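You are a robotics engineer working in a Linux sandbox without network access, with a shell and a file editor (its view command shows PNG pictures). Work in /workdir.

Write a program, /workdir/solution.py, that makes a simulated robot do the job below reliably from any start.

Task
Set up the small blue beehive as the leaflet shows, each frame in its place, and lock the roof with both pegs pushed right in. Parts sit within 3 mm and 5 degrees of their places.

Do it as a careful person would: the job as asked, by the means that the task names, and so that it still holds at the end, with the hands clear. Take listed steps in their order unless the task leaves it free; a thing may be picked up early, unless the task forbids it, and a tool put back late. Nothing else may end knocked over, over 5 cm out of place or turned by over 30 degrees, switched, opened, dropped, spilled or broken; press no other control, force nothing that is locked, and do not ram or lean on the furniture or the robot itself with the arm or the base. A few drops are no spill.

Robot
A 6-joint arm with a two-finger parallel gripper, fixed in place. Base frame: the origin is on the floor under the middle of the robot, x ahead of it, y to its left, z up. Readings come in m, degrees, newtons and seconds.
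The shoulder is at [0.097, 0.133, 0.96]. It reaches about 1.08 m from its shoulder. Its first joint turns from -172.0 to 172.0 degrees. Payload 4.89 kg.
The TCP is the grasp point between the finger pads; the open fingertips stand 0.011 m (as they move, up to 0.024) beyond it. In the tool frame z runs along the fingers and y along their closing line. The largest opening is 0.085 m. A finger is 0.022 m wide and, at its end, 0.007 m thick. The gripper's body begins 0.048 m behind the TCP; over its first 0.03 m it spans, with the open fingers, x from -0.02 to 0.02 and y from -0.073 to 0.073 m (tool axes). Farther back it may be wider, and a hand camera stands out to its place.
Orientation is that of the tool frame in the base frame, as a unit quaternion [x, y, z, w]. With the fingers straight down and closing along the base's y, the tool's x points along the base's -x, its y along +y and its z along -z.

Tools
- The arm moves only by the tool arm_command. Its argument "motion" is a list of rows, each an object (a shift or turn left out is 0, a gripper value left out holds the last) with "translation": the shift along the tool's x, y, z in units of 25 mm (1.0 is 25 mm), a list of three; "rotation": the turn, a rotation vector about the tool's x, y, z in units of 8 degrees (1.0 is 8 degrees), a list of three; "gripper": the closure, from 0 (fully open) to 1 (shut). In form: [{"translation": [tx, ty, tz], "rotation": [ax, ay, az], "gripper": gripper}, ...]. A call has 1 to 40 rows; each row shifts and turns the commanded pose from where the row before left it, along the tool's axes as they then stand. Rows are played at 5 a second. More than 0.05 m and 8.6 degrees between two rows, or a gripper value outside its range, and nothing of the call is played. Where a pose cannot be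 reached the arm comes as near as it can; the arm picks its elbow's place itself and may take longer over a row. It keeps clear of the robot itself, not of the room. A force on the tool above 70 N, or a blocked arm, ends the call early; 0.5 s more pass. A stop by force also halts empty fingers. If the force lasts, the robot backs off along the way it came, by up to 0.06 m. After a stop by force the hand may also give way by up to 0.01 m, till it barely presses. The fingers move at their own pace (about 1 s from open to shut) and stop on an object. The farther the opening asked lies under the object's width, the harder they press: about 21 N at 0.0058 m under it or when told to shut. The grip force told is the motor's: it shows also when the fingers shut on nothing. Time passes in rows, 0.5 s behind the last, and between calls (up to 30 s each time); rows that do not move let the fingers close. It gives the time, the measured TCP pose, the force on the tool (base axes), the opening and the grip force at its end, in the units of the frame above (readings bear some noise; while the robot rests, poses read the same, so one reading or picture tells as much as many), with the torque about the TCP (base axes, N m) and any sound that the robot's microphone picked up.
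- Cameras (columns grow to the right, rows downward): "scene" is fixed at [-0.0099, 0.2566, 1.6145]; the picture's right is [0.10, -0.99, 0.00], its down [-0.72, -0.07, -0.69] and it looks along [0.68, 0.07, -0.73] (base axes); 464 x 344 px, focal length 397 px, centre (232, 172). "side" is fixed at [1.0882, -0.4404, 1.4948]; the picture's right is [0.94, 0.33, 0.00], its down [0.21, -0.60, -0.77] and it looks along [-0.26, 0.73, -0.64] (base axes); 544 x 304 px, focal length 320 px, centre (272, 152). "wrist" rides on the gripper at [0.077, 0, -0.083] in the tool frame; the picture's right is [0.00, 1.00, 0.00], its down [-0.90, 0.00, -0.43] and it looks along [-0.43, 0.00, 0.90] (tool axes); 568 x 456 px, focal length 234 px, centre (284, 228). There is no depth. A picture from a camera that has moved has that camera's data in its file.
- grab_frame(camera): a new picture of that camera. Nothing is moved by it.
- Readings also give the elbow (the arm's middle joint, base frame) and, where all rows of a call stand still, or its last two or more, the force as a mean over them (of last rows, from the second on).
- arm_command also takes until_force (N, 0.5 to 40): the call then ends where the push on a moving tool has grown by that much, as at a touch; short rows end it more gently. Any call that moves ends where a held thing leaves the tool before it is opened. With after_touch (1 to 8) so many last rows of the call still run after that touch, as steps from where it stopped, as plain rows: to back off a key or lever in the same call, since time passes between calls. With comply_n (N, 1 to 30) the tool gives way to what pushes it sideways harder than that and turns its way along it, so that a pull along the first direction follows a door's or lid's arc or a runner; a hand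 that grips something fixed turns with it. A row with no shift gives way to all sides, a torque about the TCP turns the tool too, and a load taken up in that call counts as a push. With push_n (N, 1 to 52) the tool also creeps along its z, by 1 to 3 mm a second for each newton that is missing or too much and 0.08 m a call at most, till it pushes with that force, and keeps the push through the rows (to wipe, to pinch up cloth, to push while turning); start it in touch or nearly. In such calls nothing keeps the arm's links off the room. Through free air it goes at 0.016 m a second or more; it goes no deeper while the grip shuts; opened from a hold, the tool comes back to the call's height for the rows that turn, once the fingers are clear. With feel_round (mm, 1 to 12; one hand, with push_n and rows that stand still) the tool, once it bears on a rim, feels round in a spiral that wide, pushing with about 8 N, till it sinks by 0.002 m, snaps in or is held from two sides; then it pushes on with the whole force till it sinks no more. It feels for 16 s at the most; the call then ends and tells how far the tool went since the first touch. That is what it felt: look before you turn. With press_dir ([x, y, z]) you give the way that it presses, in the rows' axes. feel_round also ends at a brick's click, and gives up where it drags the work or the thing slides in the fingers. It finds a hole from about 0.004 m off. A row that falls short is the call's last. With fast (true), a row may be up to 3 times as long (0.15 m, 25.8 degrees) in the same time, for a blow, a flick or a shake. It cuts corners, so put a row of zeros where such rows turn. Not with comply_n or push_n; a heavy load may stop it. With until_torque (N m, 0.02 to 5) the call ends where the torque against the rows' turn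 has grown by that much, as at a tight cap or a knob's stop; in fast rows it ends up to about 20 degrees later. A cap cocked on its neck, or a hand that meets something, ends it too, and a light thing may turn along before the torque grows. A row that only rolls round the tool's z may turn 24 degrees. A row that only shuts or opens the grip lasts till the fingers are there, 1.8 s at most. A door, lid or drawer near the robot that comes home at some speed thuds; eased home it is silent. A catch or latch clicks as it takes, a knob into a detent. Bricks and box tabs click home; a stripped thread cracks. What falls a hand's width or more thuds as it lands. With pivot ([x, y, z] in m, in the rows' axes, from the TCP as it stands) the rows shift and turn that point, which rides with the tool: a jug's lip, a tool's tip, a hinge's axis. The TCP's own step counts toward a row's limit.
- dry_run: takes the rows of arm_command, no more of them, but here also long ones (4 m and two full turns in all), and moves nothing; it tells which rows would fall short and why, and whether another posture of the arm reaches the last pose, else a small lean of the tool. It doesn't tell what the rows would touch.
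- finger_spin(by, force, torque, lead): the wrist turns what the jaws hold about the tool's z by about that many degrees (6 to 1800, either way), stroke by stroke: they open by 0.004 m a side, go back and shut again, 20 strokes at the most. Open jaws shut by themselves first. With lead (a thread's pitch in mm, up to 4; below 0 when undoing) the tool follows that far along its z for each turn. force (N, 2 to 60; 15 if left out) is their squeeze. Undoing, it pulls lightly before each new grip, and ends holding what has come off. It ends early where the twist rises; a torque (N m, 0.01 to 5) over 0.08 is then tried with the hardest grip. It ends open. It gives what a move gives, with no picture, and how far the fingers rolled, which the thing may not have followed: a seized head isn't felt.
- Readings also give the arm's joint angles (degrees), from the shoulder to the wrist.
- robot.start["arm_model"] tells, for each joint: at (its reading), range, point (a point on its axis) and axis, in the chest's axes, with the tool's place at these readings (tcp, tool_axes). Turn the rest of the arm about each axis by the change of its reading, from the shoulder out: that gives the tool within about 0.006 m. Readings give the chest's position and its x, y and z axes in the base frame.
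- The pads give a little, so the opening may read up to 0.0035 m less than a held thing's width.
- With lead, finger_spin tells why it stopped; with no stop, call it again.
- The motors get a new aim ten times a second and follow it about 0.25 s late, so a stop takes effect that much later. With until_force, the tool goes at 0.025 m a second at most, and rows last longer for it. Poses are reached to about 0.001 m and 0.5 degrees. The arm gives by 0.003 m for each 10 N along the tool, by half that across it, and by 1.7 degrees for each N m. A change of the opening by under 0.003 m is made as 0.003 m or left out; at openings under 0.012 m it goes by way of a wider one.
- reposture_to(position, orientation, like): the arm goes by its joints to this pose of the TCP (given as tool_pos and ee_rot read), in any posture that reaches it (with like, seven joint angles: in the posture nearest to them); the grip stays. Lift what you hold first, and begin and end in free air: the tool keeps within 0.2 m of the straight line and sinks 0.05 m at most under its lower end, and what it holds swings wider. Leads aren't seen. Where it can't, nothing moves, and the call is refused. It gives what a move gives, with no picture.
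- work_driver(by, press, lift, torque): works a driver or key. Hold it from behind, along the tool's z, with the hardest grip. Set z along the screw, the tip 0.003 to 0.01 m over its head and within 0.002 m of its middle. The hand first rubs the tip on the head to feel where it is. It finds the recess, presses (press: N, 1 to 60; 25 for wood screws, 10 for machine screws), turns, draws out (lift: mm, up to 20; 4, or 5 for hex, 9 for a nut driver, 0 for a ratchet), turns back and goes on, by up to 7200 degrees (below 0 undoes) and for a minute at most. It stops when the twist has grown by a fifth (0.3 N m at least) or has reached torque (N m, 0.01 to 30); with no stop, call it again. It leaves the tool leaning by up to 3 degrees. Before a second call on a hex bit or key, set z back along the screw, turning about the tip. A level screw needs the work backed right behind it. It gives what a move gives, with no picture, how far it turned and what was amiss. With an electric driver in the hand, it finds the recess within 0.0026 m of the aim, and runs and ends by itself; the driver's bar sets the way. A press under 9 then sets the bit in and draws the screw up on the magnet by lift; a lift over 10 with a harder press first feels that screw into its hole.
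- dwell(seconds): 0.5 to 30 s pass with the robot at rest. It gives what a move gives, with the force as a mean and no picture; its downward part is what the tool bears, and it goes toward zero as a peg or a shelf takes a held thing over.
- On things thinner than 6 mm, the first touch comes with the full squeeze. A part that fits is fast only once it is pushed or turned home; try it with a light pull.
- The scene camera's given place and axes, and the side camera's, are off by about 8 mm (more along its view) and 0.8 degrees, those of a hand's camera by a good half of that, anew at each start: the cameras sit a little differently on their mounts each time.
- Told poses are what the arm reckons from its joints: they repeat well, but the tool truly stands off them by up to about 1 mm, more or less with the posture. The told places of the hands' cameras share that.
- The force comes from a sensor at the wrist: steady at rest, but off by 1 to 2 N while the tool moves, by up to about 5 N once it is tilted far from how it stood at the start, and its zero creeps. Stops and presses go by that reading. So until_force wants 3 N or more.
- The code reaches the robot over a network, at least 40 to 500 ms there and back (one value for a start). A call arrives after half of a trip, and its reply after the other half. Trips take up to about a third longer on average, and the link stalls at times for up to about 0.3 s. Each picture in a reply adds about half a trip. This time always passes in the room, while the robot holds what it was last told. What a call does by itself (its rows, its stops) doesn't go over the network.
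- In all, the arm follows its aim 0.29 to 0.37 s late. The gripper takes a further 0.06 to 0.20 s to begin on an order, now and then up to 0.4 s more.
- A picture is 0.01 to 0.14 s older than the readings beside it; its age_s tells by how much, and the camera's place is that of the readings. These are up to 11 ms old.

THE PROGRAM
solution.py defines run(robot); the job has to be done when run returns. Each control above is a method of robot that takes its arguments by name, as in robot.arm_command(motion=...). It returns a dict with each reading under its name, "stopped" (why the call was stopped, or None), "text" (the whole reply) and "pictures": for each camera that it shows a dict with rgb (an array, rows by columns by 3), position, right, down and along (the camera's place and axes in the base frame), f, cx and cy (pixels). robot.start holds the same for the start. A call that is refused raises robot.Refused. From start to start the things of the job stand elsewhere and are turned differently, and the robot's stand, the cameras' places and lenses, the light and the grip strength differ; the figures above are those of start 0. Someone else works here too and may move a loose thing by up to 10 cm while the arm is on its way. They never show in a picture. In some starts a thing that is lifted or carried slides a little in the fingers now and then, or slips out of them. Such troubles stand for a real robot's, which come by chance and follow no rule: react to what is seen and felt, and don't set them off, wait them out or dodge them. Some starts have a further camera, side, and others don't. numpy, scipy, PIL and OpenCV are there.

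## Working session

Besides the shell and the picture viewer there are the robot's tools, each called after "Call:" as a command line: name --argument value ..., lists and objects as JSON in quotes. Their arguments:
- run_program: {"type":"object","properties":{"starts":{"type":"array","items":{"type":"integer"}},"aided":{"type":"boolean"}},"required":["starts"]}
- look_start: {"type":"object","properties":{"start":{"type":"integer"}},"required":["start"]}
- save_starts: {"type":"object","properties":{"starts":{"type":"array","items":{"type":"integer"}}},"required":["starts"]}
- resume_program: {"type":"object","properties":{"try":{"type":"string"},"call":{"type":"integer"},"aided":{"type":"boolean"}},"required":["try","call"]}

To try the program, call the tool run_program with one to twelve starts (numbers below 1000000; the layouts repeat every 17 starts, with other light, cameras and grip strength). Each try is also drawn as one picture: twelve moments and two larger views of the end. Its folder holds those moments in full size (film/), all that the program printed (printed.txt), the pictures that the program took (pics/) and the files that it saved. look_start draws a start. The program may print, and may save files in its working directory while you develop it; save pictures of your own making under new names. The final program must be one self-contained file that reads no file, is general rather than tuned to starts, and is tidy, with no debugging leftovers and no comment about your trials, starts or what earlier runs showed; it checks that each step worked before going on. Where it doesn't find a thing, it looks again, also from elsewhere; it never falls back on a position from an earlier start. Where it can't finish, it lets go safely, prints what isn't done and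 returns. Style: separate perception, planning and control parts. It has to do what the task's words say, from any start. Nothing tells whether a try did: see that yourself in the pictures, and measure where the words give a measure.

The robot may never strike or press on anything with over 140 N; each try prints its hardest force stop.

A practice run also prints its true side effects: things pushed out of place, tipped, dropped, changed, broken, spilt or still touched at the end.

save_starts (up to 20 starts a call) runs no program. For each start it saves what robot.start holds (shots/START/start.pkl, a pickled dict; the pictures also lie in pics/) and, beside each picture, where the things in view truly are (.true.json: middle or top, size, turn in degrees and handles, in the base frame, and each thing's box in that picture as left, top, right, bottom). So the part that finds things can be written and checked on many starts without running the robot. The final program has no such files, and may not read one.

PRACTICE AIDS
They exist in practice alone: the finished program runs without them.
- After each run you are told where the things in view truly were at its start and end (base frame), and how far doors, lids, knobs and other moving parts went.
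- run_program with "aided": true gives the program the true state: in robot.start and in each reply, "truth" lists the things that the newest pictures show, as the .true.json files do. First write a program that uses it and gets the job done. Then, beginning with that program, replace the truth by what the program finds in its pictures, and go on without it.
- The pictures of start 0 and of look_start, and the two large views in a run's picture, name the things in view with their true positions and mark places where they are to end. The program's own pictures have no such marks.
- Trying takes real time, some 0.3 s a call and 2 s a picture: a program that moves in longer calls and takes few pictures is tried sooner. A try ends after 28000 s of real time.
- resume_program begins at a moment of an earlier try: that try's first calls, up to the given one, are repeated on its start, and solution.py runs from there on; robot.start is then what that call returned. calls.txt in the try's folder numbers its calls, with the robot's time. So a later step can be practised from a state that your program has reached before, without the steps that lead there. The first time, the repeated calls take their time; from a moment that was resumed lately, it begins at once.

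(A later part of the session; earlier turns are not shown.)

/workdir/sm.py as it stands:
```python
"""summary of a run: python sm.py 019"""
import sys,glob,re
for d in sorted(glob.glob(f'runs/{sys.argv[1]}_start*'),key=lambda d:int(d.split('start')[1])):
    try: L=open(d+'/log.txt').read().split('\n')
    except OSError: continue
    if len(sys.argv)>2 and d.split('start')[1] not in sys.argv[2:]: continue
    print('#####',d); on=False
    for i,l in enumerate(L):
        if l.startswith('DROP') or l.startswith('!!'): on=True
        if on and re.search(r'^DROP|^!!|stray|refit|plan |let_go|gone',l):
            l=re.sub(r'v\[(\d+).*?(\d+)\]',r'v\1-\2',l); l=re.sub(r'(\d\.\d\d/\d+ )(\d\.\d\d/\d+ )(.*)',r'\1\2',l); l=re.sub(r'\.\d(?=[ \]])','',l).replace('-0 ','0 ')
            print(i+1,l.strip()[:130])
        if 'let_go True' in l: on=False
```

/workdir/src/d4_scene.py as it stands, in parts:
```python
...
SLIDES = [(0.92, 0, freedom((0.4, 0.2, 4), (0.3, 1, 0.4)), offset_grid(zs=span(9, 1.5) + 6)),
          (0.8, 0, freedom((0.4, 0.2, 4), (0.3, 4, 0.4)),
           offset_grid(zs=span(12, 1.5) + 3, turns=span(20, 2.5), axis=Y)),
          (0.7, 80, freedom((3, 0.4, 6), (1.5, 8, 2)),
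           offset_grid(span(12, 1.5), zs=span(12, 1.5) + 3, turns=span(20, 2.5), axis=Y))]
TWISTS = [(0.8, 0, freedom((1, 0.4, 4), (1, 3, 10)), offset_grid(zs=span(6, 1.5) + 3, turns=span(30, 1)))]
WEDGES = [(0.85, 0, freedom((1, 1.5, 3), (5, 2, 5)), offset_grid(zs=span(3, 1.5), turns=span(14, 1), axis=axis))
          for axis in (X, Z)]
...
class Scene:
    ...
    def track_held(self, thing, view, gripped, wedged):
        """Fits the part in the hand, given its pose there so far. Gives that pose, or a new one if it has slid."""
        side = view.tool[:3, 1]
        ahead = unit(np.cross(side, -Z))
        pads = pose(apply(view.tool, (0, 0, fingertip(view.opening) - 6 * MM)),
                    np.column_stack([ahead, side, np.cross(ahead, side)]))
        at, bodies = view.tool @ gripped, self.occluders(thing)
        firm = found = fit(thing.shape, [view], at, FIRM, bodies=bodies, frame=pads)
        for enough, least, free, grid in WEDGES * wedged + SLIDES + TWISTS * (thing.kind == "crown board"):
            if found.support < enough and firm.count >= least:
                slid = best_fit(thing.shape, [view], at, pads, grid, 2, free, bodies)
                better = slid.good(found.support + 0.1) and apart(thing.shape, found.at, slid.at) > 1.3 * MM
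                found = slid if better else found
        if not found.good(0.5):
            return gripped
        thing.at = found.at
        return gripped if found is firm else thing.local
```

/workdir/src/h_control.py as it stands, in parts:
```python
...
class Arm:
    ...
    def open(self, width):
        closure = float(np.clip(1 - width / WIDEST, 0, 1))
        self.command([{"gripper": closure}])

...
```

```bash
cd /workdir && cat src/g_grips.py src/f_clearance.py
```

```text
# ======================================================================================
# Planning: the leaflet's steps, and grips for them
# ======================================================================================

class Step:
    """A part's place in the thing that takes it, and the stops before it where the hand waits and looks.

    The stops are offsets from the place (mm). From the last one the part goes straight in.
    """

    def __init__(self, name, kind, site, place, *stops):
        self.name, self.kind, self.site, self.place = name, kind, site, place
        self.stops = [pose(MM * np.array(stop)) @ place for stop in stops]
        self.way = -unit(stops[-1])
        self.rest = place @ shift(0, -1 * MM, -1 * MM) @ turn(X, 7) if site == "roof" else place
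        self.part = None

    def before(self, distance):
        """The part's pose in its site, this far before its place."""
        return pose(-distance * self.way) @ self.place

    def met_by(self, local):
        """Whether a part with this pose in the site sits in its place. How deep a peg sits is told by touch."""
        off = apply(local, SHAPES[self.kind].middle) - apply(self.rest, SHAPES[self.kind].middle)
        askew = min(gap(local @ symmetry, self.rest)[1] for symmetry in symmetries(self.kind))
        if self.kind == "peg":
            return np.linalg.norm(off * (1, 0.3, 1)) < 3 * MM and askew < 50
        return np.linalg.norm(off) < 2.5 * MM and askew < 20 and local[:3, 2] @ self.rest[:3, 2] > np.cos(np.radians(4))


def set_down(kind, place):
    """A step that only sets a part down, at this pose over the board."""
    return Step(f"{kind} on the board", kind, "board", place, (0, 0, 25))


def leaflet():
    def place(*millimetres):
        return pose(MM * np.array(millimetres))

    frames = [("honey frame", 1), ("honey frame", 4), ("wax frame", 2), ("wax frame", 3), ("feeder", 5)]
    return [Step("gate in its guides", "gate", "hive", place(0, -72, 12), (0, -20, 40), (0, 0, 36)),
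            *(Step(f"{kind} in slot {slot}", kind, "hive", place(36 * (slot - 3), 0, 110), (0, 0, 105), (0, 0, 26))
              for kind, slot in frames),
            Step("crown board on the hive", "crown board", "hive", place(0, 0, 111), (0, 0, 70), (0, 0, 14)),
            Step("cork in the round hole", "cork", "crown board", place(72, 0, 2), (0, 0, 45), (0, 0, 17)),
            Step("queen cage in the slot", "queen cage", "crown board", place(-18, 0, -29), (0, 0, 75), (0, 0, 47)),
            Step("roof on the hive", "roof", "hive", ROOF_PLACE, (0, 0, 85)),
            Step("left peg in", "peg", "roof", place(-54, -75, 11), (0, -60, 0), (0, -27, 0)),
            Step("right peg in", "peg", "roof", place(54, -75, 11), (0, -60, 0), (0, -27, 0))]


def symmetries(kind):
    """The turns after which a part looks and fits the same."""
    if kind == "cork":
        return [turn(Z, angle) for angle in range(0, 360, 15)]
    if kind == "peg":
        return [turn(Y, angle) for angle in range(0, 360, 90)]
    return [turn(Z, angle) for angle in ((0,) if kind in ("roof", "crown board") else (0, 180))]


def rests(kind):
    """The poses in which a part can be set down on level ground."""
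    tipped = {"gate": [turn(X, 90)], "queen cage": [turn(Y, 86)], "cork": [turn(X, 90)],
              "honey frame": [turn(X, 99)], "wax frame": [turn(X, 99)], "feeder": [turn(X, 99)]}
    return [resting(SHAPES[kind], rotation) for rotation in [np.eye(4), *tipped.get(kind, ())]]


class Grip:
    """A way to hold a part: its width there (mm), and the hand's pose at the fingertips in the part's frame."""

    def __init__(self, width, tips, cost=0.0):
        self.width, self.cost = width * MM, cost
        self.tool = tips @ shift(z=-fingertip(self.width))
        self.square = self

    def swayed(self, angle):
        """This grip with the hand tipped sideways. The part may stay wedged so, or come square between the pads."""
        grip, pads = copy.copy(self), shift(z=fingertip(self.width) - 6 * MM)
        grip.tool = self.tool @ pads @ turn(X, angle) @ inverse(pads)
        grip.width, grip.cost = self.width + abs(angle) / 8 * MM, self.cost + abs(angle) / 2
        return grip


def grip_over(width, x, lowest, heading, lean, cost=0.0):
    """A grip whose pads are centred over a spot on the part's x axis and reach down to a height."""
    tips = turn(Z, heading)[:3, 0] * 5 * np.tan(np.radians(lean)) + (x, 0, lowest + 11 * abs(np.sin(np.radians(lean))))
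    return Grip(width, hand_pose(MM * tips, heading, lean), cost + abs(lean) / 20)


def grip_before(width, farthest, lowest, lean, cost):
    """A grip that leans away from a wall behind the part: its pads reach to a limit in y and down to a height."""
    tips = (0, farthest - 11 * np.cos(np.radians(lean)), lowest + 11 * np.sin(np.radians(lean)))
    return Grip(width, hand_pose(MM * np.array(tips), 90, lean), cost)


@functools.cache
def grips(kind):
    """The ways to hold a part of this kind for putting it in its place."""
    if kind == "gate":
        return [grip_before(48, 3, 32, lean, abs(lean - 20) / 10) for lean in (15, 20, 25)]
    if kind == "crown board":
        return [grip_over(20, 23, 14, heading, lean, 2 * abs(np.cos(np.radians(heading))))
                for heading in range(0, 360, 30) for lean in (0, 10)]
    if kind == "cork":
        return [grip_over(28, 0, 11.5, heading, lean, abs(heading - 90) / 90)
                for heading in (30, 60, 90, 120, 150) for lean in (0, 10)]
    if kind == "queen cage":
        standing = [grip_over(width, 0, 43, heading, lean)
                    for width, heading in ((16, 90), (16, 270), (36, 0), (36, 180)) for lean in (0, 10, 20)]
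        return standing + [Grip(36, hand_pose(MM * np.array((-1.5, 0, 46.5)), heading, lean), 3)
                           for heading, lean in ((0, 45), (180, -45))]
    if kind == "roof":
        return [grip_over(16, 0, 102, heading, lean) for heading in (0, 180) for lean in (0, 10, -10, 20, -20)]
    if kind == "peg":
        return [grip_before(16, -3.5, -6.5, lean, abs(lean - 25) / 10) for lean in (20, 25, 30)]
    return [grip_over(22, 0, -8, 90, lean) for lean in (0, 10)]


STEEP = -0.55
PEG_PUSH = grip_before(0, -24, -9.3, 25, 0)
PAD = MM * np.array([(x, 0, -z) for x in range(-10, 11, 2) for z in range(1, 30, 2)])


def pinch_boxes(kind):
    """Boxes within a part (mm) whose opposite faces can be pinched, each with the axes across which they can."""
    if kind == "gate":
        return [(((-24, 24), (-4, 4), (0, 52)), (X, Y, Z))]
    if kind == "queen cage":
        return [(((-8, 8), (-18, 18), (40, 54)), (X, Y)), (((-6.5, 6.5), (-15, 15), (0, 40)), (Y,)),
                (((-6.5, 6.5), (-15, 15), (0, 54)), (Z,))]
    if kind == "cork":
        return [(((-14, 14), (-12, 12), (9, 23)), (X,)), (((-10, 10), (-10, 10), (0, 23)), (Z,))]
    if kind == "peg":
        return [(((-8, 8), (-24, 0), (-8, 8)), (X,))]
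    if kind in ("roof", "crown board"):
        return []
    body = (-11, 11) if kind == "feeder" else (-9, 9)
    return [(((-11, 11), (-60, 60), (-18, 0)), (X,)), (((-11, 11), (30, 60), (-18, 0)), (X,)),
            ((body, (28, 48), (-85, -13)), (X,)), ((body, (-48, 48), (-85, -65)), (X,)),
            (((-11, 11), (48, 60), (-12, 0)), (Z,))]


def pinch(shape, limits, axis, angle, margin):
    """A grip on a box within a part: as near the part's middle as it can be while the pads stay short of the box's
    far sides. None if too little of the pads would bear, or if the hand would meet the part."""
    low, high = MM * np.array(limits, float).T
    width, across = abs((high - low) @ axis), np.roll(axis, 1)
    anchor = np.where(axis, (low + high) / 2, np.clip(shape.middle, low, high))
    tips = pose(anchor, np.column_stack([across, axis, np.cross(across, axis)])) @ turn(Y, angle) @ shift(z=7 * MM)
    ahead = np.sign(tips[:3, 2].round(3))
    reach = (ahead * apply(tips, MM * np.array([(-11, 0, 0), (11, 0, 0)]))).max(0)
    tips[:3, 3] -= ahead * np.maximum(reach - np.where(ahead > 0, high, -low) + margin, 0)
    pad = apply(tips, PAD)
    bearing = pad[((pad > low) & (pad < high)).all(1)]
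    if len(bearing) < 10:
        return None
    grip = Grip(width / MM, tips, 20 / len(bearing) + np.linalg.norm(bearing.mean(0) - shape.middle) / (30 * MM))
    hand = hand_points(round(width / MM) + 6)[0]
    return grip if clearance(apply(grip.tool, hand), 0, [(shape.solids, np.eye(4))]) > 0.5 * MM else None


@functools.cache
def moving_grips(kind):
    """All grips that are good enough to move a part to a better spot, or to turn it over."""
    found = [pinch(SHAPES[kind], limits, sign * axis, angle, margin * MM) for limits, axes in pinch_boxes(kind)
             for axis, sign, angle, margin in itertools.product(axes, (1, -1), range(5, 360, 10), (1.3, 3))]
    return grips(kind) + [grip for grip in found if grip]


def swayed(choices, angles):
    return [grip.swayed(angle) for grip in choices for angle in angles]


class Taking:
    """How to take a part: the turn that renames its sides, the grip, and the hand's opening as it comes."""

    def __init__(self, symmetry, grip, opening, cost):
        self.symmetry, self.grip, self.opening, self.cost = symmetry, grip, opening, cost


class Handling:
    """Chooses grips that suit both where a part lies and where it is to go. `failed` lists tool poses to shun."""

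    def __init__(self, planner, scene):
        self.planner, self.scene = planner, scene
        self.failed = []

    def strain(self, tool):
        """A cost for poses near the ends of the arm's range."""
        (_, _, bend, _, _, roll), _ = self.planner.arm.solve(tool)
        return (roll / 150) ** 4 + 2 * ramp(bend, 35, 14)

    def failures(self, tool, distance=6 * MM, angle=8):
        return sum(np.all(np.less(gap(tool, other), (distance, angle))) for other in self.failed)

    def release_gap(self, tool, width, way, bodies, margin=0.8 * MM):
        """How far before this pose the hand has to let go for its opening fingers to stay clear; None if too far."""
        load = Load(width + 4 * MM)
        for distance in MM * np.arange(0, 21):
            if self.planner.free(pose(-distance * way) @ tool, load, bodies) >= margin:
                return distance
        return None

    def takings(self, kind, at, choices, bodies):
        """Ways to take a part with these grips, each given with a cost: one way for each grip, the best first."""
        options = []
        for symmetry, (grip, cost) in itertools.product(symmetries(kind), choices):
            tool = at @ symmetry @ grip.tool
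            if tool[2, 2] < STEEP and self.planner.links(tool) is not None and self.failures(tool) < 2:
                total = cost + grip.cost + self.strain(tool) + 1 + tool[2, 2] + 3 * self.failures(tool)
                options += [Taking(symmetry, grip, min(WIDEST, grip.width + spare * MM), total + more)
                            for spare, more in ((14, 0), (9, 0.5), (6, 1.5))]
        offered = set()
        for option in sorted(options, key=lambda option: option.cost):
            tool, load = at @ option.symmetry @ option.grip.tool, Load(option.opening)
            if (option.grip not in offered and self.planner.free(tool, load, bodies) >= 0.8 * MM
                    and self.planner.standoff(tool, load, bodies) is not None):
                offered.add(option.grip)
                yield option

    def placing(self, tool, width, step, bodies):
        """The cost of bringing a part to a step's place with the tool at this pose in its frame; None if it cannot."""
        site = self.scene.parts(step.site)[0].at
        last, first = site @ step.place @ tool, site @ step.stops[0] @ tool
        if last[2, 2] > STEEP or self.planner.links(last) is None or self.planner.links(first) is None:
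            return None
        if step.site == "board":
            return self.strain(last) if self.planner.free(last, Load(width + 4 * MM), bodies) > 0.8 * MM else None
        early = self.release_gap(last, width, site[:3, :3] @ step.way, bodies)
        return None if early is None else self.strain(last) + early / (5 * MM)

    def spots(self, part):
        """Steps that set a part down on a free stretch of the board, in each way that it can rest."""
        board = self.scene.parts("board")[0]
        others, found = self.scene.occluders(part, board), []
        for rest, yaw in itertools.product(rests(part.kind), range(0, 360, 45)):
            centred = pose(-apply(rest, part.shape.middle) * (1, 1, 0)) @ rest
            places = (flat_pose(x * MM, -110 * MM, 0, yaw) @ centred for x in (60, 0, 120, -60, 180, -120, -180, -240))
            free = (place for place in places
                    if clearance(apply(board.at @ place, part.shape.surface), 0, others) > 22 * MM)
            found += [set_down(part.kind, place) for place in itertools.islice(free, 1)]
        return found

    def hop(self, takings, onward, bodies):
        """The best of the takings with which the part can be set down on one of these spots, given with their costs."""
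        options = [(taking.cost + cost, taking, spot) for cost, spot in onward for taking in takings]
        for _, taking, spot in sorted(options, key=lambda option: option[0]):
            if self.placing(taking.grip.tool, taking.grip.width, spot, bodies) is not None:
                return taking, spot
        return None

    def plan(self, part, step):
        """How to take a part, and the step to take it to: its own if a grip suits both ends, else a spot on the board
        from which it gets there with one or two new grips. None if there is no way."""
        bodies, board = self.scene.bodies(part), self.scene.parts("board")[0].at

        @functools.cache
        def suitable(sways):
            choices = [(grip, self.placing(grip.tool, grip.width, step, bodies))
                       for grip in swayed(grips(part.kind), sways)]
            return [(grip, cost) for grip, cost in choices if cost is not None]

        def direct(at, sways=(0,)):
            return next(self.takings(part.kind, at, suitable(sways), bodies), None)

        def moving(at, sways=(0,)):
            choices = [(grip, 0) for grip in swayed(moving_grips(part.kind), sways)]
            return list(self.takings(part.kind, at, choices, bodies))

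        for sways in ((0,), (6, -6, 12, -12)):
            if taking := direct(part.at, sways):
                return taking, step
            takings, spots = moving(part.at, sways), self.spots(part)
            last = [(taking.cost, spot) for spot in spots if (taking := direct(board @ spot.place))]
            if found := self.hop(takings, last, bodies):
                return found
            for spot in spots:
                found = self.hop(takings, [(0, spot)], bodies)
                if found and self.hop(moving(board @ spot.place), last, bodies):
                    return found
        return None
# ======================================================================================
# Planning: clearance and routes
# ======================================================================================

LINK_RADIUS = 52 * MM
NEAREST_WRIST = 0.29
TRAVEL_MARGIN = 12 * MM
STANDOFF = 0.07
LIFT = 12 * MM


@functools.cache
def hand_points(millimetres):
    """Points on the hand's surface at an opening (tool frame), and the room that each one needs round it."""
    solids = hand_solids(millimetres)
    groups = [(solid.surface(4 * MM), 0.0) for solid in solids[0:2] + solids[4:6]]
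    groups += [(solid.surface(8 * MM), 4 * MM) for solid in solids[2:4] + solids[6:]]
    groups += [(MM * np.array([(0, 0, z) for z in range(-100, -190, -20)]), 43 * MM),
               (box((60, 92), (-46, 46), (-112, -76)).surface(12 * MM), 5 * MM),
               (box((30, 60), (-15, 15), (-125, -95)).surface(12 * MM), 5 * MM)]
    return (np.vstack([points for points, _ in groups]),
            np.concatenate([np.full(len(points), room) for points, room in groups]))


def clearance(points, room, bodies, enough=30 * MM):
    """The least free distance between points, each with room round it, and bodies; at most `enough`."""
    room = np.broadcast_to(room, len(points))
    least = enough
    for solids, at in bodies:
        local = apply(inverse(at), points)
        low, high = (local - room[:, None]).min(0) - least, (local + room[:, None]).max(0) + least
        for solid in solids:
            if (solid.high > low).all() and (solid.low < high).all():
                least = min(least, (solid.distance(local) - room).min())
    return least


class Load:
    """What the hand is like on a way: its opening, and the shape that it holds with its pose in the tool frame."""

    def __init__(self, opening, shape=None, hold=None):
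        self.points, self.room = hand_points(int(np.clip(round(opening / MM), 0, 85)))
        if shape is not None:
            self.points = np.vstack([self.points, apply(hold, shape.surface)])
            self.room = np.concatenate([self.room, np.zeros(len(shape.surface))])


class Leg:
    """A stretch of a route: the tool's pose as a function of the share of the way."""

    def __init__(self, along):
        self.along = along
        poses = [along(share) for share in np.linspace(0, 1, 7)]
        self.length, self.angle = 6 * np.max([gap(a, b) for a, b in zip(poses, poses[1:])], axis=0)

    def poses(self, step, turn_step):
        count = int(max(self.length / step, self.angle / turn_step)) + 1
        return [self.along(share) for share in np.linspace(0, 1, count + 1)]


def line(start, end):
    return Leg(lambda share: blend(start, end, share))


class Planner:
    """Tells where the arm can go without touching anything, and by which way."""

    def __init__(self, start):
        self.arm = Kinematics(start)
        self.bracket = inverse(tool_pose(start)) @ camera_pose(start["pictures"]["wrist"])

    def links(self, tool):
        """Points along the arm, or None where the pose is out of easy reach or the arm would meet itself."""
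        solved = self.arm.solve(tool)
        if solved is None:
            return None
        (swing, _, bend, pitch, yaw, roll), links = solved
        fine = (abs(swing) < 165 and 14 < bend < 152 and 10 < pitch < 215 and 25 < yaw < 155 and abs(roll) < 172
                and np.hypot(*(links[1] - self.arm.foot)[:2]) > NEAREST_WRIST)
        return links if fine else None

    def free(self, tool, load, bodies):
        """The free distance round the arm, the hand and its load; far below zero where it is out of reach."""
        links = self.links(tool)
        if links is None:
            return -1.0
        return clearance(np.vstack([apply(tool, load.points), links]),
                         np.concatenate([load.room, np.full(len(links), LINK_RADIUS)]), bodies)

    def passes(self, leg, load, bodies, margin, step=15 * MM):
        poses = leg.poses(step, 6.0)
        return (all(self.links(tool) is not None for tool in poses[1:])
                and all(self.free(tool, load, bodies) >= margin for tool in poses[1:]))

    def standoff(self, tool, load, bodies, distance=STANDOFF):
        """A pose from which the hand gets to this one in a straight line, or None."""
        margin = min(3 * MM, self.free(tool, load, bodies) - 0.7 * MM)
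        back = -tool[:3, 2]
        inward = -unit((tool[:3, 3] - self.arm.foot) * (1, 1, 0))
        slide = tool[:3, 0] * (inward @ tool[:3, 0])
        for way, share in itertools.product((back, Z, unit(back + 0.4 * slide)), (1.0, 0.6)):
            start = pose(share * distance * way) @ tool
            if self.passes(line(tool, start), load, bodies, margin, 7 * MM):
                return start
        return None

    def raised(self, tool, height, inward):
        out = tool.copy()
        out[2, 3] = max(tool[2, 3], height)
        out[:2, 3] -= inward * unit((tool[:3, 3] - self.arm.foot)[:2])
        return out

    def ways_up(self, tool, height, load, bodies):
        """A free way from a pose up to a height, as its corners: straight up, or partly inwards if reach is short."""
        margin = min(TRAVEL_MARGIN / 2, self.free(tool, load, bodies) - 0.7 * MM)
        for inward, share in ((0, 0), (0.04, 0.5), (0.04, 0), (0.09, 0.5), (0.09, 0), (0.15, 0)):
            corners = [tool, self.raised(tool, tool[2, 3] + share * (height - tool[2, 3]), 0),
                       self.raised(tool, height, inward)]
            corners = [tool] + [b for a, b in zip(corners, corners[1:]) if gap(a, b)[0] > 0.1 * MM]
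            if all(self.passes(line(a, b), load, bodies, margin) for a, b in zip(corners, corners[1:])):
                return corners
        return None

    def way_out(self, tool, load, bodies):
        """A pose, a short straight move from this one, where nothing hangs over the hand and its load; or None."""
        margin = min(TRAVEL_MARGIN / 2, self.free(tool, load, bodies) - 0.7 * MM)
        out = shift(z=LIFT) @ tool
        if self.free(out, load, bodies) >= margin and self.ways_up(out, out[2, 3] + 0.08, load, bodies):
            return out
        ways = [unit(turn(Z, angle)[:3, 0] + rise * Z) for rise in (3, 1.5, 0.7, 0.1) for angle in range(0, 360, 30)]
        for distance, way in itertools.product((0.015, 0.03, 0.06), ways):
            out = pose(distance * way) @ tool
            if (self.passes(line(tool, out), load, bodies, margin, 4 * MM)
                    and self.ways_up(out, out[2, 3] + 0.08, load, bodies)):
                return out
        return None

    def arch(self, start, end, load, bodies, beneath):
        """Legs that lead up from one pose, across over the bodies and those beneath, and down to another; or None."""
        for height in min(start[2, 3], end[2, 3]) + 0.03 * np.arange(13):
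            up, down = self.ways_up(start, height, load, bodies), self.ways_up(end, height, load, bodies)
            if up is None or down is None:
                continue
            across = Leg(functools.partial(self.arm.swing, up[-1], down[-1]))
            if self.passes(across, load, [*bodies, *beneath], TRAVEL_MARGIN):
                down = down[::-1]
                return [*map(line, up, up[1:]), across, *map(line, down, down[1:])]
        return None

    def route(self, start, end, load, bodies, beneath=()):
        """Legs that lead from one pose to another by a free way, or None."""
        if self.links(end) is None:
            return None
        margin = min(TRAVEL_MARGIN, *(self.free(tool, load, bodies) - 0.7 * MM for tool in (start, end)))
        distance, angle = gap(start, end)
        if distance < 0.06 and angle < 20 and self.passes(line(start, end), load, bodies, margin, 5 * MM):
            return [line(start, end)]
        legs = self.arch(start, end, load, bodies, beneath)
        if legs is not None:
            return legs
        first, last = (self.way_out(tool, load, bodies) for tool in (start, end))
        first, last = start if first is None else first, end if last is None else last
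        legs = self.arch(first, last, load, bodies, beneath)
        return legs and [line(start, first), *legs, line(last, end)]

    def viewpoints(self, point, distance, heading, lean):
        """Reachable tool poses whose camera has the point well in view, those nearest to the wish first."""
        choices = sorted(itertools.product(range(-180, 180, 15), (-20, -10, 0, 10, 20, 30, 40, 50)),
                         key=lambda choice: abs(choice[0]) / 45 + abs(choice[1]) / 15)
        sight = self.bracket[:3, :3] @ unit((0, -0.12, 1))
        for more_heading, more_lean in choices:
            if -30 <= lean + more_lean <= 45:
                tool = hand_pose(point, heading + more_heading, lean + more_lean)
                tool = tool @ pose(-self.bracket[:3, 3] - distance * sight)
                if self.links(tool) is not None:
                    yield tool
```

```bash
cd /workdir && python - <<'E'
import re
p='src/d4_scene.py'; s=open(p).read()
s=s.replace("""        for enough, least, free, grid in WEDGES * wedged + SLIDES + TWISTS * (thing.kind == "crown board"):
""","""        shifts = [*(WEDGES if wedged else ()), *SLIDES, *(TWISTS if thing.kind == "crown board" else ())]
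        for enough, least, free, grid in shifts:
""")
open(p,'w').write(s)
E
cat build.py dbg.py drop0.py; cat src/d1_find.py
```

```text
import sys
from dev import source
s=source('abcdefghi')
if len(sys.argv)>1: s+=open('dbg.py').read()+''.join('\n'+x+'\n' for x in sys.argv[2:])
open('solution.py','w').write(s); compile(s,'solution.py','exec')


# ---- development wrapper (not part of the final program)
import pickle, time, traceback
LOG=[]; VIEWS=[]; TRUTH={}
def log(*a): LOG.append(' '.join(str(x) for x in a))
def s6(t):
    d=untwist(t); return '['+' '.join('%.1f'%x for x in np.r_[d[:3]*1000,np.degrees(d[3:])])+']'
class Spy:
    def __init__(self,robot): self.r=robot; self.start=robot.start; self.Refused=robot.Refused; self.n=0; self.clock=0; self.last=None
    def __getattr__(self,name):
        def call(**k):
            r=getattr(self.r,name)(**k); self.n+=1; self.last=r; self.clock=r.get('clock',self.clock)
            if name=='arm_command' and (r.get('stopped') or 'sound' in r or 'heard' in r.get('text','')):
                log(f'   #{self.n} stopped={r.get("stopped")} F={np.round(r["force"],1)} M={np.round(r["moment"],2)} w={r["gripper_width"]}',{k:r[k] for k in r if 'sound' in k or 'heard' in k})
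            return r
        return call
def wrap_method(cls,name,before=None,after=None):
    f=getattr(cls,name)
    def g(self,*a,**k):
        c=before(self,*a,**k) if before else None
        r=f(self,*a,**k)
        if after: after(self,c,r,*a,**k)
        return r
    setattr(cls,name,g)
LASTFIT=[]
_fit=fit
def fit(*a,**k):
    r=_fit(*a,**k)
    if isinstance(r,Fit): LASTFIT.append(r)
    return r
def fits_text():
    t=' '.join(f'{f.support:.2f}/{f.count}' for f in LASTFIT[:9]); LASTFIT.clear(); return t
def _look(self,c,v):
    v.number=len(VIEWS)
    things=[(t.kind,t.at) for t in JOB.scene.things]
    VIEWS.append(dict(pic=self.robot.last['pictures']['wrist'],tool=v.tool,opening=v.opening,mount=self.mount,truth=self.robot.last.get('truth'),things=things,call=self.robot.n,tag=''))
wrap_method(Arm,'look',after=_look)
def _pre(self,thing,*a,**k): LASTFIT.clear(); return thing.at
def _vn(v): return [x.number for x in v] if isinstance(v,list) else v.number
for _n in ('track','track_held','track_placed','refit'):
    wrap_method(Scene,_n,_pre,lambda self,c,r,thing,v,*a,_n=_n: log(f'   {_n} {thing.kind} v{_vn(v)} {r if not isinstance(r,np.ndarray) else "firm" if r is a[0] else "SLID "+s6(inverse(a[0])@r)} d={s6(inverse(c)@thing.at)}',fits_text()))
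wrap_method(Scene,'gone',_pre,lambda self,c,r,thing,v: log(f'   gone {thing.kind} v{v.number}',fits_text()) if r else None)
wrap_method(Scene,'add_parts',lambda self,*a: list(self.things),lambda self,c,r,*a: log('   found',[(t.kind,s6(inverse(self.bench)@t.at)) for t in self.things if t not in c],'missing',self.missing()))
wrap_method(Scene,'stray',after=lambda self,c,r,kind,v,m: log(f'   stray {kind} v{_vn(v)} near',(apply(inverse(self.bench),m)[:2]*1000).round(),r and f'{(apply(inverse(self.bench),r.middle)*1000).round()} tilt {np.degrees(np.arccos(min(1,r.at[2,2]))):.0f}'))
wrap_method(Arm,'feel',after=lambda self,c,r,end,*a,**k: log(f'   #{self.robot.n} feel {r} left={s6(inverse(self.at)@end)} F={self.force.round(1)} M={self.moment.round(2)}') if not r or a[0]!=8 else None)
wrap_method(Arm,'follow',after=lambda self,c,r,legs,*a: log(f'   #{self.robot.n} follow {r} left={s6(inverse(self.at)@legs[-1].along(1))}') if not r or VERBOSE else None)
wrap_method(Arm,'trim',after=lambda self,c,r,end,axis: log(f'   #{self.robot.n} trim left={s6(inverse(self.at)@end)}'))
wrap_method(Arm,'shut',after=lambda self,c,r: log(f'   #{self.robot.n} shut {self.opening*1000:.1f}'))
wrap_method(Job,'carry_out',before=lambda self,step: log(f'== {step.name} #{self.mover.arm.robot.n} t={self.mover.arm.robot.clock:.0f}'))
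wrap_method(Job,'lock',before=lambda self: log(f'== lock #{self.mover.arm.robot.n} t={self.mover.arm.robot.clock:.0f}'))
wrap_method(Handling,'plan',after=lambda self,c,r,part,step: log('   plan',r and f'{r[1].name} z{r[1].place[2,2]:.1f} cost {r[0].cost:.1f} w{r[0].grip.width*1000:.0f} open{r[0].opening*1000:.0f} at {s6(inverse(self.scene.bench)@part.at)}'))
wrap_method(Fitter,'let_go',before=lambda self,step: self.mover.held,after=lambda self,c,r,step: log(f'   let_go {r is not None} off={s6(inverse(self.scene.parts(step.site)[0].at@step.place)@c.at)}'))
wrap_method(Fitter,'slide_in',after=lambda self,c,r,step,*n: log(f'   slide_in {step.kind} {n} FAILED') if not r else None)
wrap_method(Fitter,'push_home',after=lambda self,c,r,step: log(f'   push {r}'))
wrap_method(Fitter,'empty_hand',before=lambda self: log(f'   recover held={self.mover.held.kind} holds={self.mover.holds()} part',(apply(inverse(self.scene.bench),self.mover.held.middle)*1000).round()) if self.mover.held else None)
_print=print
def print(*a):
    log('!!',*a); _print(*a)
VERBOSE=False
def run(robot):
    global JOB
    JOB=Job(Spy(robot)); t=time.time()
    try: JOB.run()
    except Exception: print(traceback.format_exc()[-900:])
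    _print('real %.0fs cpu %.0fs'%(time.time()-t,time.process_time()))
    open('log.txt','w').write('\n'.join(LOG)+'\n')
    pickle.dump(dict(views=VIEWS,hive=JOB.scene.bench,mount=JOB.mover.arm.mount),open('views.pkl','wb'))
# ---- injected drops (development only)
import random
RNG=random.Random(); PLAN={}; NOW=[None]
def _go(self,step):
    if not PLAN:
        RNG.seed(int(self.scout.start['pictures']['wrist']['rgb'].sum()))
        for k in RNG.sample(DROPSTEPS,NDROPS): PLAN[k]=1
        PLAN[-1]=0
    NOW[0]=self.steps.index(step)
wrap_method(Job,'carry_out',before=_go)
_follow=Mover.follow
def _follow2(self,legs):
    if self.held is None or not PLAN.get(NOW[0]) or sum(l.length for l in legs)<0.08: return _follow(self,legs)
    PLAN[NOW[0]]-=1; poses=[]
    for leg in legs:
        shares=np.linspace(0,1,int(max(leg.length/0.02,leg.angle/4))+3)[1:]
        poses+=[leg.along(s*s*(3-2*s)) for s in shares]
    n=RNG.randint(2,min(len(poses)-1,MAXROW))
    path=[self.arm.aim,*poses[:n+2]]
    rows=[{"translation":(s[:3]/ROW_SHIFT).tolist(),"rotation":(np.degrees(s[3:])/ROW_TURN).tolist()} for s in (untwist(inverse(a)@b) for a,b in zip(path,path[1:]))]
    rows[n]['gripper']=float(1-(self.width+0.006)/WIDEST)
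    self.arm.note(self.arm.robot.arm_command(motion=rows+[STILL]*2)); self.arm.aim=self.arm.at
    self.arm.shut()
    log('DROP',self.held.kind,'row',n,'of',len(poses),'w',self.arm.opening); _print('DROP',self.held.kind,'row',n,'of',len(poses))
    self.check_hold()
    raise Mishap('injected drop, still held')
Mover.follow=_follow2
# ======================================================================================
# Perception: finding parts
# ======================================================================================

def ramp(values, low, high):
    return np.clip((values - low) / (high - low), 0, 1)


class Colours:
    """How much each pixel of a picture looks like each of the kit's colours, from 0 to 1."""

    def __init__(self, rgb, valid):
        red, green, blue = np.moveaxis(rgb.astype(np.float32), -1, 0)
        total = red + green + blue + 30
        self.valid = valid
        self.redder, self.yellower = 100 * (red - green) / total, 100 * (green - blue) / total
        self.light = total / (np.percentile(total[valid], 65) if valid.any() else 1.0)

    def like(self, colour):
        redder, yellower, light = self.redder, self.yellower, self.light
        return self.valid * {
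            "blue": lambda: ramp(redder + yellower, 0, -5),
            "red": lambda: ramp(redder - yellower, 10, 18) * ramp(redder, 20, 27),
            "green": lambda: ramp(redder, 0, -5) * ramp(yellower, 3, 8),
            "yellow": lambda: ramp(yellower - redder, 1, 6) * ramp(yellower, 11, 15) * ramp(redder, -2, 3),
            "pink": lambda: ramp(redder, 4, 8) * ramp(yellower, 4, 1.5) * ramp(light, 0.5, 0.8),
            "grey": lambda: ramp(np.hypot(redder, yellower), 7, 4) * ramp(light, 0.4, 0.6),
            "wood": lambda: ramp(redder, 2, 5) * ramp(redder, 24, 18) * ramp(yellower, 3, 6) * ramp(light, 0.6, 0.85),
            "brown": lambda: ramp(redder, 2, 6) * ramp(redder, 28, 22) * ramp(light, 0.95, 0.7),
            "dark": lambda: ramp(light, 0.8, 0.5)}[colour]()


class Chart:
    """A level rectangle of the room, drawn from the views as seen from straight above."""

    def __init__(self, views, frame, size, cell):
        self.frame, self.cell = frame, cell
        self.counts = np.rint(np.asarray(size) / cell).astype(int)
        xs, ys = (cell * (np.arange(count) - count / 2) for count in self.counts)
        points = apply(frame, np.dstack([*np.meshgrid(xs, ys), np.zeros(self.counts[::-1])]))
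        self.cover = np.zeros(self.counts[::-1], np.float32)
        rgb = np.zeros((*self.cover.shape, 3), np.float32)
        field = np.zeros(self.cover.shape, np.complex64)
        for view in views:
            pixels = view.project(points)[0].astype(np.float32)
            steep = (view.eye[2] - frame[2, 3]) / np.linalg.norm(points - view.eye, axis=2)
            weight = (cv2.remap(view.open_sight, pixels, None, cv2.INTER_NEAREST) * np.maximum(steep, 0) ** 3
                      * (steep > 0.45)).astype(np.float32)
            if weight.any():
                left, top, width, height = cv2.boundingRect((weight > 0).astype(np.uint8))
                part = np.s_[top:top + height, left:left + width]
                signal, seen = (cv2.remap(image, pixels[part], None, cv2.INTER_LINEAR, borderMode=cv2.BORDER_REPLICATE)
                                for image in (view.signal, view.rgb))
                field[part] += weight[part] * edge_field(signal)
                rgb[part] += weight[part][..., None] * seen
                self.cover += weight
        self.colours = Colours(rgb / np.maximum(self.cover, 1e-3)[..., None], self.cover > 0)
        self.layers = edge_layers(field / np.maximum(self.cover, 1e-3), 1)

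    def total(self, images, offsets):
        """The mean of the images, each moved back by its offset in the chart's plane."""
        cells = np.rint(offsets[:, :2] / self.cell).astype(int)
        rows, columns = self.cover.shape
        total = np.zeros((rows, columns), np.uint16)
        for image, (x, y) in zip(images, cells):
            if abs(x) < columns and abs(y) < rows:
                total[max(-y, 0):rows - max(y, 0), max(-x, 0):columns - max(x, 0)] += \
                    image[max(y, 0):rows + min(y, 0), max(x, 0):columns + min(x, 0)]
        return total * np.float32(1 / 255 / len(cells))

    def matches(self, face, count):
        """The best places for a part's top face in the chart, each as a score and a pose of the part."""
        likeness = {colour: (255 * self.colours.like(colour)).astype(np.uint8) for colour in face.colours}
        step = min(12.0, np.degrees(2.5 * self.cell / face.radius))
        yaws = np.linspace(0, face.period, int(face.period / step) + 1, endpoint=False)
        best, best_yaw = np.zeros_like(self.cover), np.zeros_like(self.cover)
        for yaw in yaws:
            turned = turn(Z, yaw)
            score = np.sqrt(np.multiply(*(
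                self.total([self.layers[k] for k in layer_of(apply(turned, normals))], apply(turned, points))
                for points, normals in face.sides)))
            for colour, points in face.colours.items():
                score *= 0.15 + 0.85 * self.total([likeness[colour]] * len(points), apply(turned, points))
            best_yaw[score > best] = yaw
            np.maximum(best, score, out=best)
        found = []
        for _ in range(count):
            row, column = np.unravel_index(best.argmax(), best.shape)
            place = self.cell * (np.array([column, row]) - self.counts / 2)
            found.append((float(best[row, column]),
                          self.frame @ flat_pose(*place, 0, best_yaw[row, column]) @ face.to_part))
            cv2.circle(best, (int(column), int(row)), int(14 * MM / self.cell), 0, -1)
        return found


class Face:
    """The top face by which a resting part is found: points on its outline, and points that have known colours.

    `rest` is the part's pose over the ground, `centre` the middle of the face (mm, in the part's frame), and the
    outline repeats after a turn by `period`. Edges along and across count apart, so that stripes do not match.
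    """

    def __init__(self, shape, rest, centre, period, tags=None, **colours):
        middle = apply(rest, MM * np.array(centre, float))
        self.height, self.period = middle[2], period
        self.to_part = pose(-middle) @ rest
        self.colours = {colour: MM * np.array([(x, y, 0) for x, y in spots]) for colour, spots in colours.items()}
        points = apply(self.to_part, shape.points)
        normals = np.cross(shape.tangents @ rest[:3, :3].T, Z)
        on_face = ((np.abs(points[:, 2]) < 4 * MM) & (np.linalg.norm(normals, axis=1) > 0.95)
                   & (shape.kinds == Shape.CONVEX) & np.isin(shape.point_tags, tags or shape.tags))
        self.radius = np.linalg.norm(points[on_face], axis=1).max()
        self.sides = []
        for across in (False, True):
            chosen = np.flatnonzero(on_face & ((np.abs(normals[:, 0]) > np.abs(normals[:, 1])) == across))
            chosen = chosen[np.linspace(0, len(chosen) - 1, min(len(chosen), 20)).astype(int)]
            self.sides.append((points[chosen] * (1, 1, 0), normals[chosen]))


def resting(shape, rotation):
    """The pose of a part that lies on the ground, turned this way."""
    return shift(z=-apply(rotation, shape.corners)[:, 2].min()) @ rotation


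def lattice(xs, ys):
    return list(itertools.product(xs, ys))


HIVE, BOARD, RACK, HOLDER = hive_shape(), board_shape(), rack_shape(), holder_shape()
SHAPES = {"roof": roof_shape(), "crown board": crown_shape(), "feeder": frame_shape("feeder"),
          "honey frame": frame_shape("honey"), "wax frame": frame_shape("wax"), "gate": gate_shape(),
          "queen cage": cage_shape(), "cork": cork_shape(), "peg": peg_shape()}
COUNTS = dict.fromkeys(SHAPES, 1) | {"honey frame": 2, "wax frame": 2, "peg": 2}
BODY_COLOURS = {"feeder": "green", "gate": "yellow", "queen cage": "pink", "roof": "grey", "peg": "brown"}


def top_faces(kind):
    """The faces that a part of this kind shows from above as it stands or lies."""
    shape, upright, racked = SHAPES[kind], np.eye(4), shift(z=97 * MM)
    face = functools.partial(Face, shape)
    if kind == "roof":
        return [face(upright, (0, 0, 118), 180, ["handle"], brown=lattice((-40, -20, 0, 20, 40), (0,)),
                     grey=lattice((-60, 0, 60), (-35, 35)))]
    if kind == "crown board":
        return [face(upright, (0, 0, 11), 360, dark=[(-18, -9), (-18, 9), (69, 0), (75, 0)])]
    if kind == "feeder":
        return [face(racked, (0, 0, 0), 180, green=lattice((-9, 9), (-50, 0, 50)))]
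    if kind == "honey frame":
        return [face(racked, (0, 0, 0), 180, red=lattice((-3, 3), (-28, 0, 28)))]
    if kind == "wax frame":
        return [face(racked, (0, 0, 0), 180, wood=lattice((-4, 4), (-52, -25, 0, 25, 52)))]
    if kind == "gate":
        return [face(upright, (0, 0, 52), 180, yellow=lattice((-18, -6, 6, 18), (0,)))]
    if kind == "queen cage":
        return [face(upright, (0, 0, 54), 180, pink=lattice((-4, 4), (-12, 0, 12))),
                face(resting(shape, turn(Y, 86)), (-5, 0, 27), 180, pink=lattice((-23, 0, 23), (-12, 12)))]
    if kind == "cork":
        return [face(upright, (0, 0, 23), 1, ["head"], wood=lattice((-6, 6), (-6, 6)))]
    return [face(shift(z=8 * MM), (0, -12, 8), 180, ["head"], brown=lattice((-4, 4), (-8, 0, 8)))]


def tumbled_faces(kind):
    """Further faces of the small parts, whose edges are too short or round to find them by once they have tumbled."""
    shape = SHAPES[kind]
    if kind == "cork":
        return [Face(shape, resting(shape, turn(X, 180)), (0, 0, 0), 1, ["stub"], wood=lattice((-4, 4), (-4, 4))),
                Face(cork_section(), resting(shape, turn(X, 90)), (0, 0, 14), 360, wood=lattice((-5, 0, 5), (-5, 0, 8)))]
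    if kind == "peg":
        return [Face(shape, resting(shape, turn(X, 90)), (0, 0, 0), 90, ["head"], brown=lattice((-6, 6), (-6, 6)))]
    return []


def nearest_views(views, point, count):
    """The views that show a point best."""
    showing = [view for view in views if view.sees(point[None])[0]]
    return sorted(showing, key=lambda view: np.linalg.norm(view.eye - point))[:count]


def overlaps(shape, at, bodies, depth=1.5 * MM):
    """Whether a part at this pose would stand inside one of the bodies."""
    cores = [solid.middle for solid in shape.solids]
    return (np.mean(room_at(apply(at, shape.surface), bodies) < -depth) > 0.03
            or room_at(apply(at, cores), bodies).min() < -depth - 1.5 * MM)


def borne(point, bodies):
    """Whether something lies right under a point."""
    return room_at([point - 3 * MM * Z], bodies)[0] < 0


def find(shape, faces, views, area, size, levels, bodies, count):
    """Poses of up to `count` parts that rest on one of the levels of an area with one of these faces up."""
    matches = []
    for face, level in itertools.product(faces, levels):
        chart = Chart(views, area @ shift(z=level + face.height), size, 1.5 * MM)
        for score, at in chart.matches(face, count + 4):
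            top = at @ inverse(face.to_part)
            if score > 0.26 and borne(top[:3, 3] - face.height * Z, bodies) and not overlaps(shape, at, bodies):
                matches.append((score, top, face))
    fits = []
    for score, top, face in sorted(matches, key=lambda match: -match[0])[:count + 3]:
        near = nearest_views(views, top[:3, 3], 4)
        for angle in (0, 180)[:2 if face.period == 180 else 1] if near else ():
            found = settle(shape, near, top @ turn(Z, angle) @ face.to_part, 3, 6, bodies=bodies, tries=1)
            if found.good(max(0.45, 0.85 - score), 50):
                fits.append((score + found.support * found.count / (found.count + 30), found.at))
    poses = []
    for _, at in sorted(fits, key=lambda pair: -pair[0]):
        if len(poses) < count and not overlaps(shape, at, bodies + [(shape.solids, other) for other in poses]):
            poses.append(at)
    return poses
```

```bash
cd /workdir && python sm.py 020 62 60; ls runs/020_start62
```

```text
##### runs/020_start60
28 DROP honey frame row 14 of 20 w 0.0
29 !! honey frame in slot 1: the honey frame slipped out
31 stray honey frame v24-28 near [-87.   5.] [-140.   -1.   42.] tilt 0
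32 refit honey frame v24-31 True d=[0 0 0 0 0 -0] 0.92/1725 0.92/1725
34 plan honey frame in slot 1 z1 cost 3 w22 open31 at [-140 -1 84 0 0 0]
42 !! honey frame in slot 1: the honey frame slipped out
44 stray honey frame v34-38 near [-142.   -1.] [-143.   -0.   42.] tilt 0
45 refit honey frame v34-41 True d=[0 0 0 0 0 -0] 0.96/1638 0.96/1638
48 plan honey frame in slot 1 z1 cost 4 w22 open28 at [-142 0 84 0 0 -1]
74 let_go True off=[0 0 0 0 0 -0]
83 !! honey frame in slot 4: the wax frame is not where it was
85 plan honey frame in slot 4 z1 cost 0 w22 open36 at [-321 29 97 0 0 0]
95 !! honey frame in slot 4: the honey frame slipped out
97 stray honey frame v66-70 near [-320.   29.] [-317.   27.   55.] tilt 0
98 refit honey frame v66-73 True d=[0 0 0 0 0 0] 0.93/1574 0.93/1570
101 plan honey frame in slot 4 z1 cost 0 w22 open31 at [-316 27 96 0 0 0]
119 let_go True off=[0 0 0 0 0 -0]
203 DROP cork row 3 of 20 w 0.0
204 !! cork in the round hole: the cork slipped out
206 stray cork v114-118 near [ 247. -185.] [ 253. -192.   11.] tilt 0
207 refit cork v114-121 True d=[-1 0 -1 0 -2 -88] 0.83/546 0.82/542
209 plan cork in the round hole z1 cost 0 w28 open42 at [252 -192 -1 0 -2 -90]
226 let_go True off=[0 0 0 0 0 0]
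296 DROP peg row 16 of 34 w 0.0
297 !! right peg in: the peg slipped out
299 stray peg v151-155 near [ 109. -131.] [ 123. -121.    9.] tilt 176
300 refit peg v151-158 True d=[0 0 0 0 0 -0] 0.77/920 0.77/959
302 plan peg on the board z1 cost 0 w16 open30 at [123 -122 8 168 55 4]
308 refit peg v160-162 True d=[0 0 0 0 -3 -0] 0.79/363 0.88/368
309 !! right peg in: the fingers met something at the peg
311 plan peg on the board z1 cost 0 w16 open30 at [123 -122 7 0 -3 -143]
317 !! ask()
##### runs/020_start62
28 DROP honey frame row 11 of 20 w 0.0
29 !! honey frame in slot 1: the honey frame slipped out
31 gone feeder v24 0.21/173
33 stray feeder v24-28 near [-149.   20.] [-290.   27.   58.] tilt 4
34 refit feeder v24-31 True d=[0 0 0 0 0 -0] 0.73/1020 0.75/1025
35 stray honey frame v24-28 near [-149.   20.] [-250.   28.   58.] tilt 17
36 refit honey frame v24-34 True d=[0 0 0 0 0 0] 0.74/1351 0.81/1395
38 plan honey frame in slot 1 z1 cost 3 w22 open36 at [-238 26 99 -25 4 -175]
56 let_go True off=[0 0 0 0 0 -0]
60 !! honey frame in slot 4: the hand cannot get at the honey frame
62 plan None
63 refit honey frame v45-47 True d=[0 0 0 0 0 0] 0.91/612 0.87/616
64 !! honey frame in slot 4: the hand cannot get at the honey frame
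67 plan None
68 refit honey frame v51-53 True d=[0 0 0 0 0 -0] 0.92/612 0.86/614
69 !! honey frame in slot 4: the hand cannot get at the honey frame
72 plan None
73 refit honey frame v57-59 True d=[0 0 0 0 0 -0] 0.91/611 0.87/599
74 !! honey frame in slot 4: the hand cannot get at the honey frame
77 plan None
78 refit honey frame v63-65 True d=[0 0 0 0 0 0] 0.92/613 0.92/612
79 !! honey frame in slot 4: the hand cannot get at the honey frame
82 plan None
83 refit honey frame v69-71 True d=[0 0 0 0 0 -0] 0.92/613 0.88/595
84 !! honey frame in slot 4: the hand cannot get at the honey frame
87 plan None
88 refit honey frame v75-77 True d=[0 0 0 0 0 0] 0.92/612 0.88/615
89 !! honey frame in slot 4: the hand cannot get at the honey frame
92 plan None
93 refit honey frame v81-83 True d=[0 0 0 0 0 0] 0.90/610 0.91/610
94 !! honey frame in slot 4: the hand cannot get at the honey frame
95 !! gave up (too many tries at: honey frame in slot 4); not done: honey frame in slot 4, wax frame in slot 2, wax frame in slot 3, 
calls.txt
film
film.png
log.txt
pics
printed.txt
solution.py
views.pkl
```

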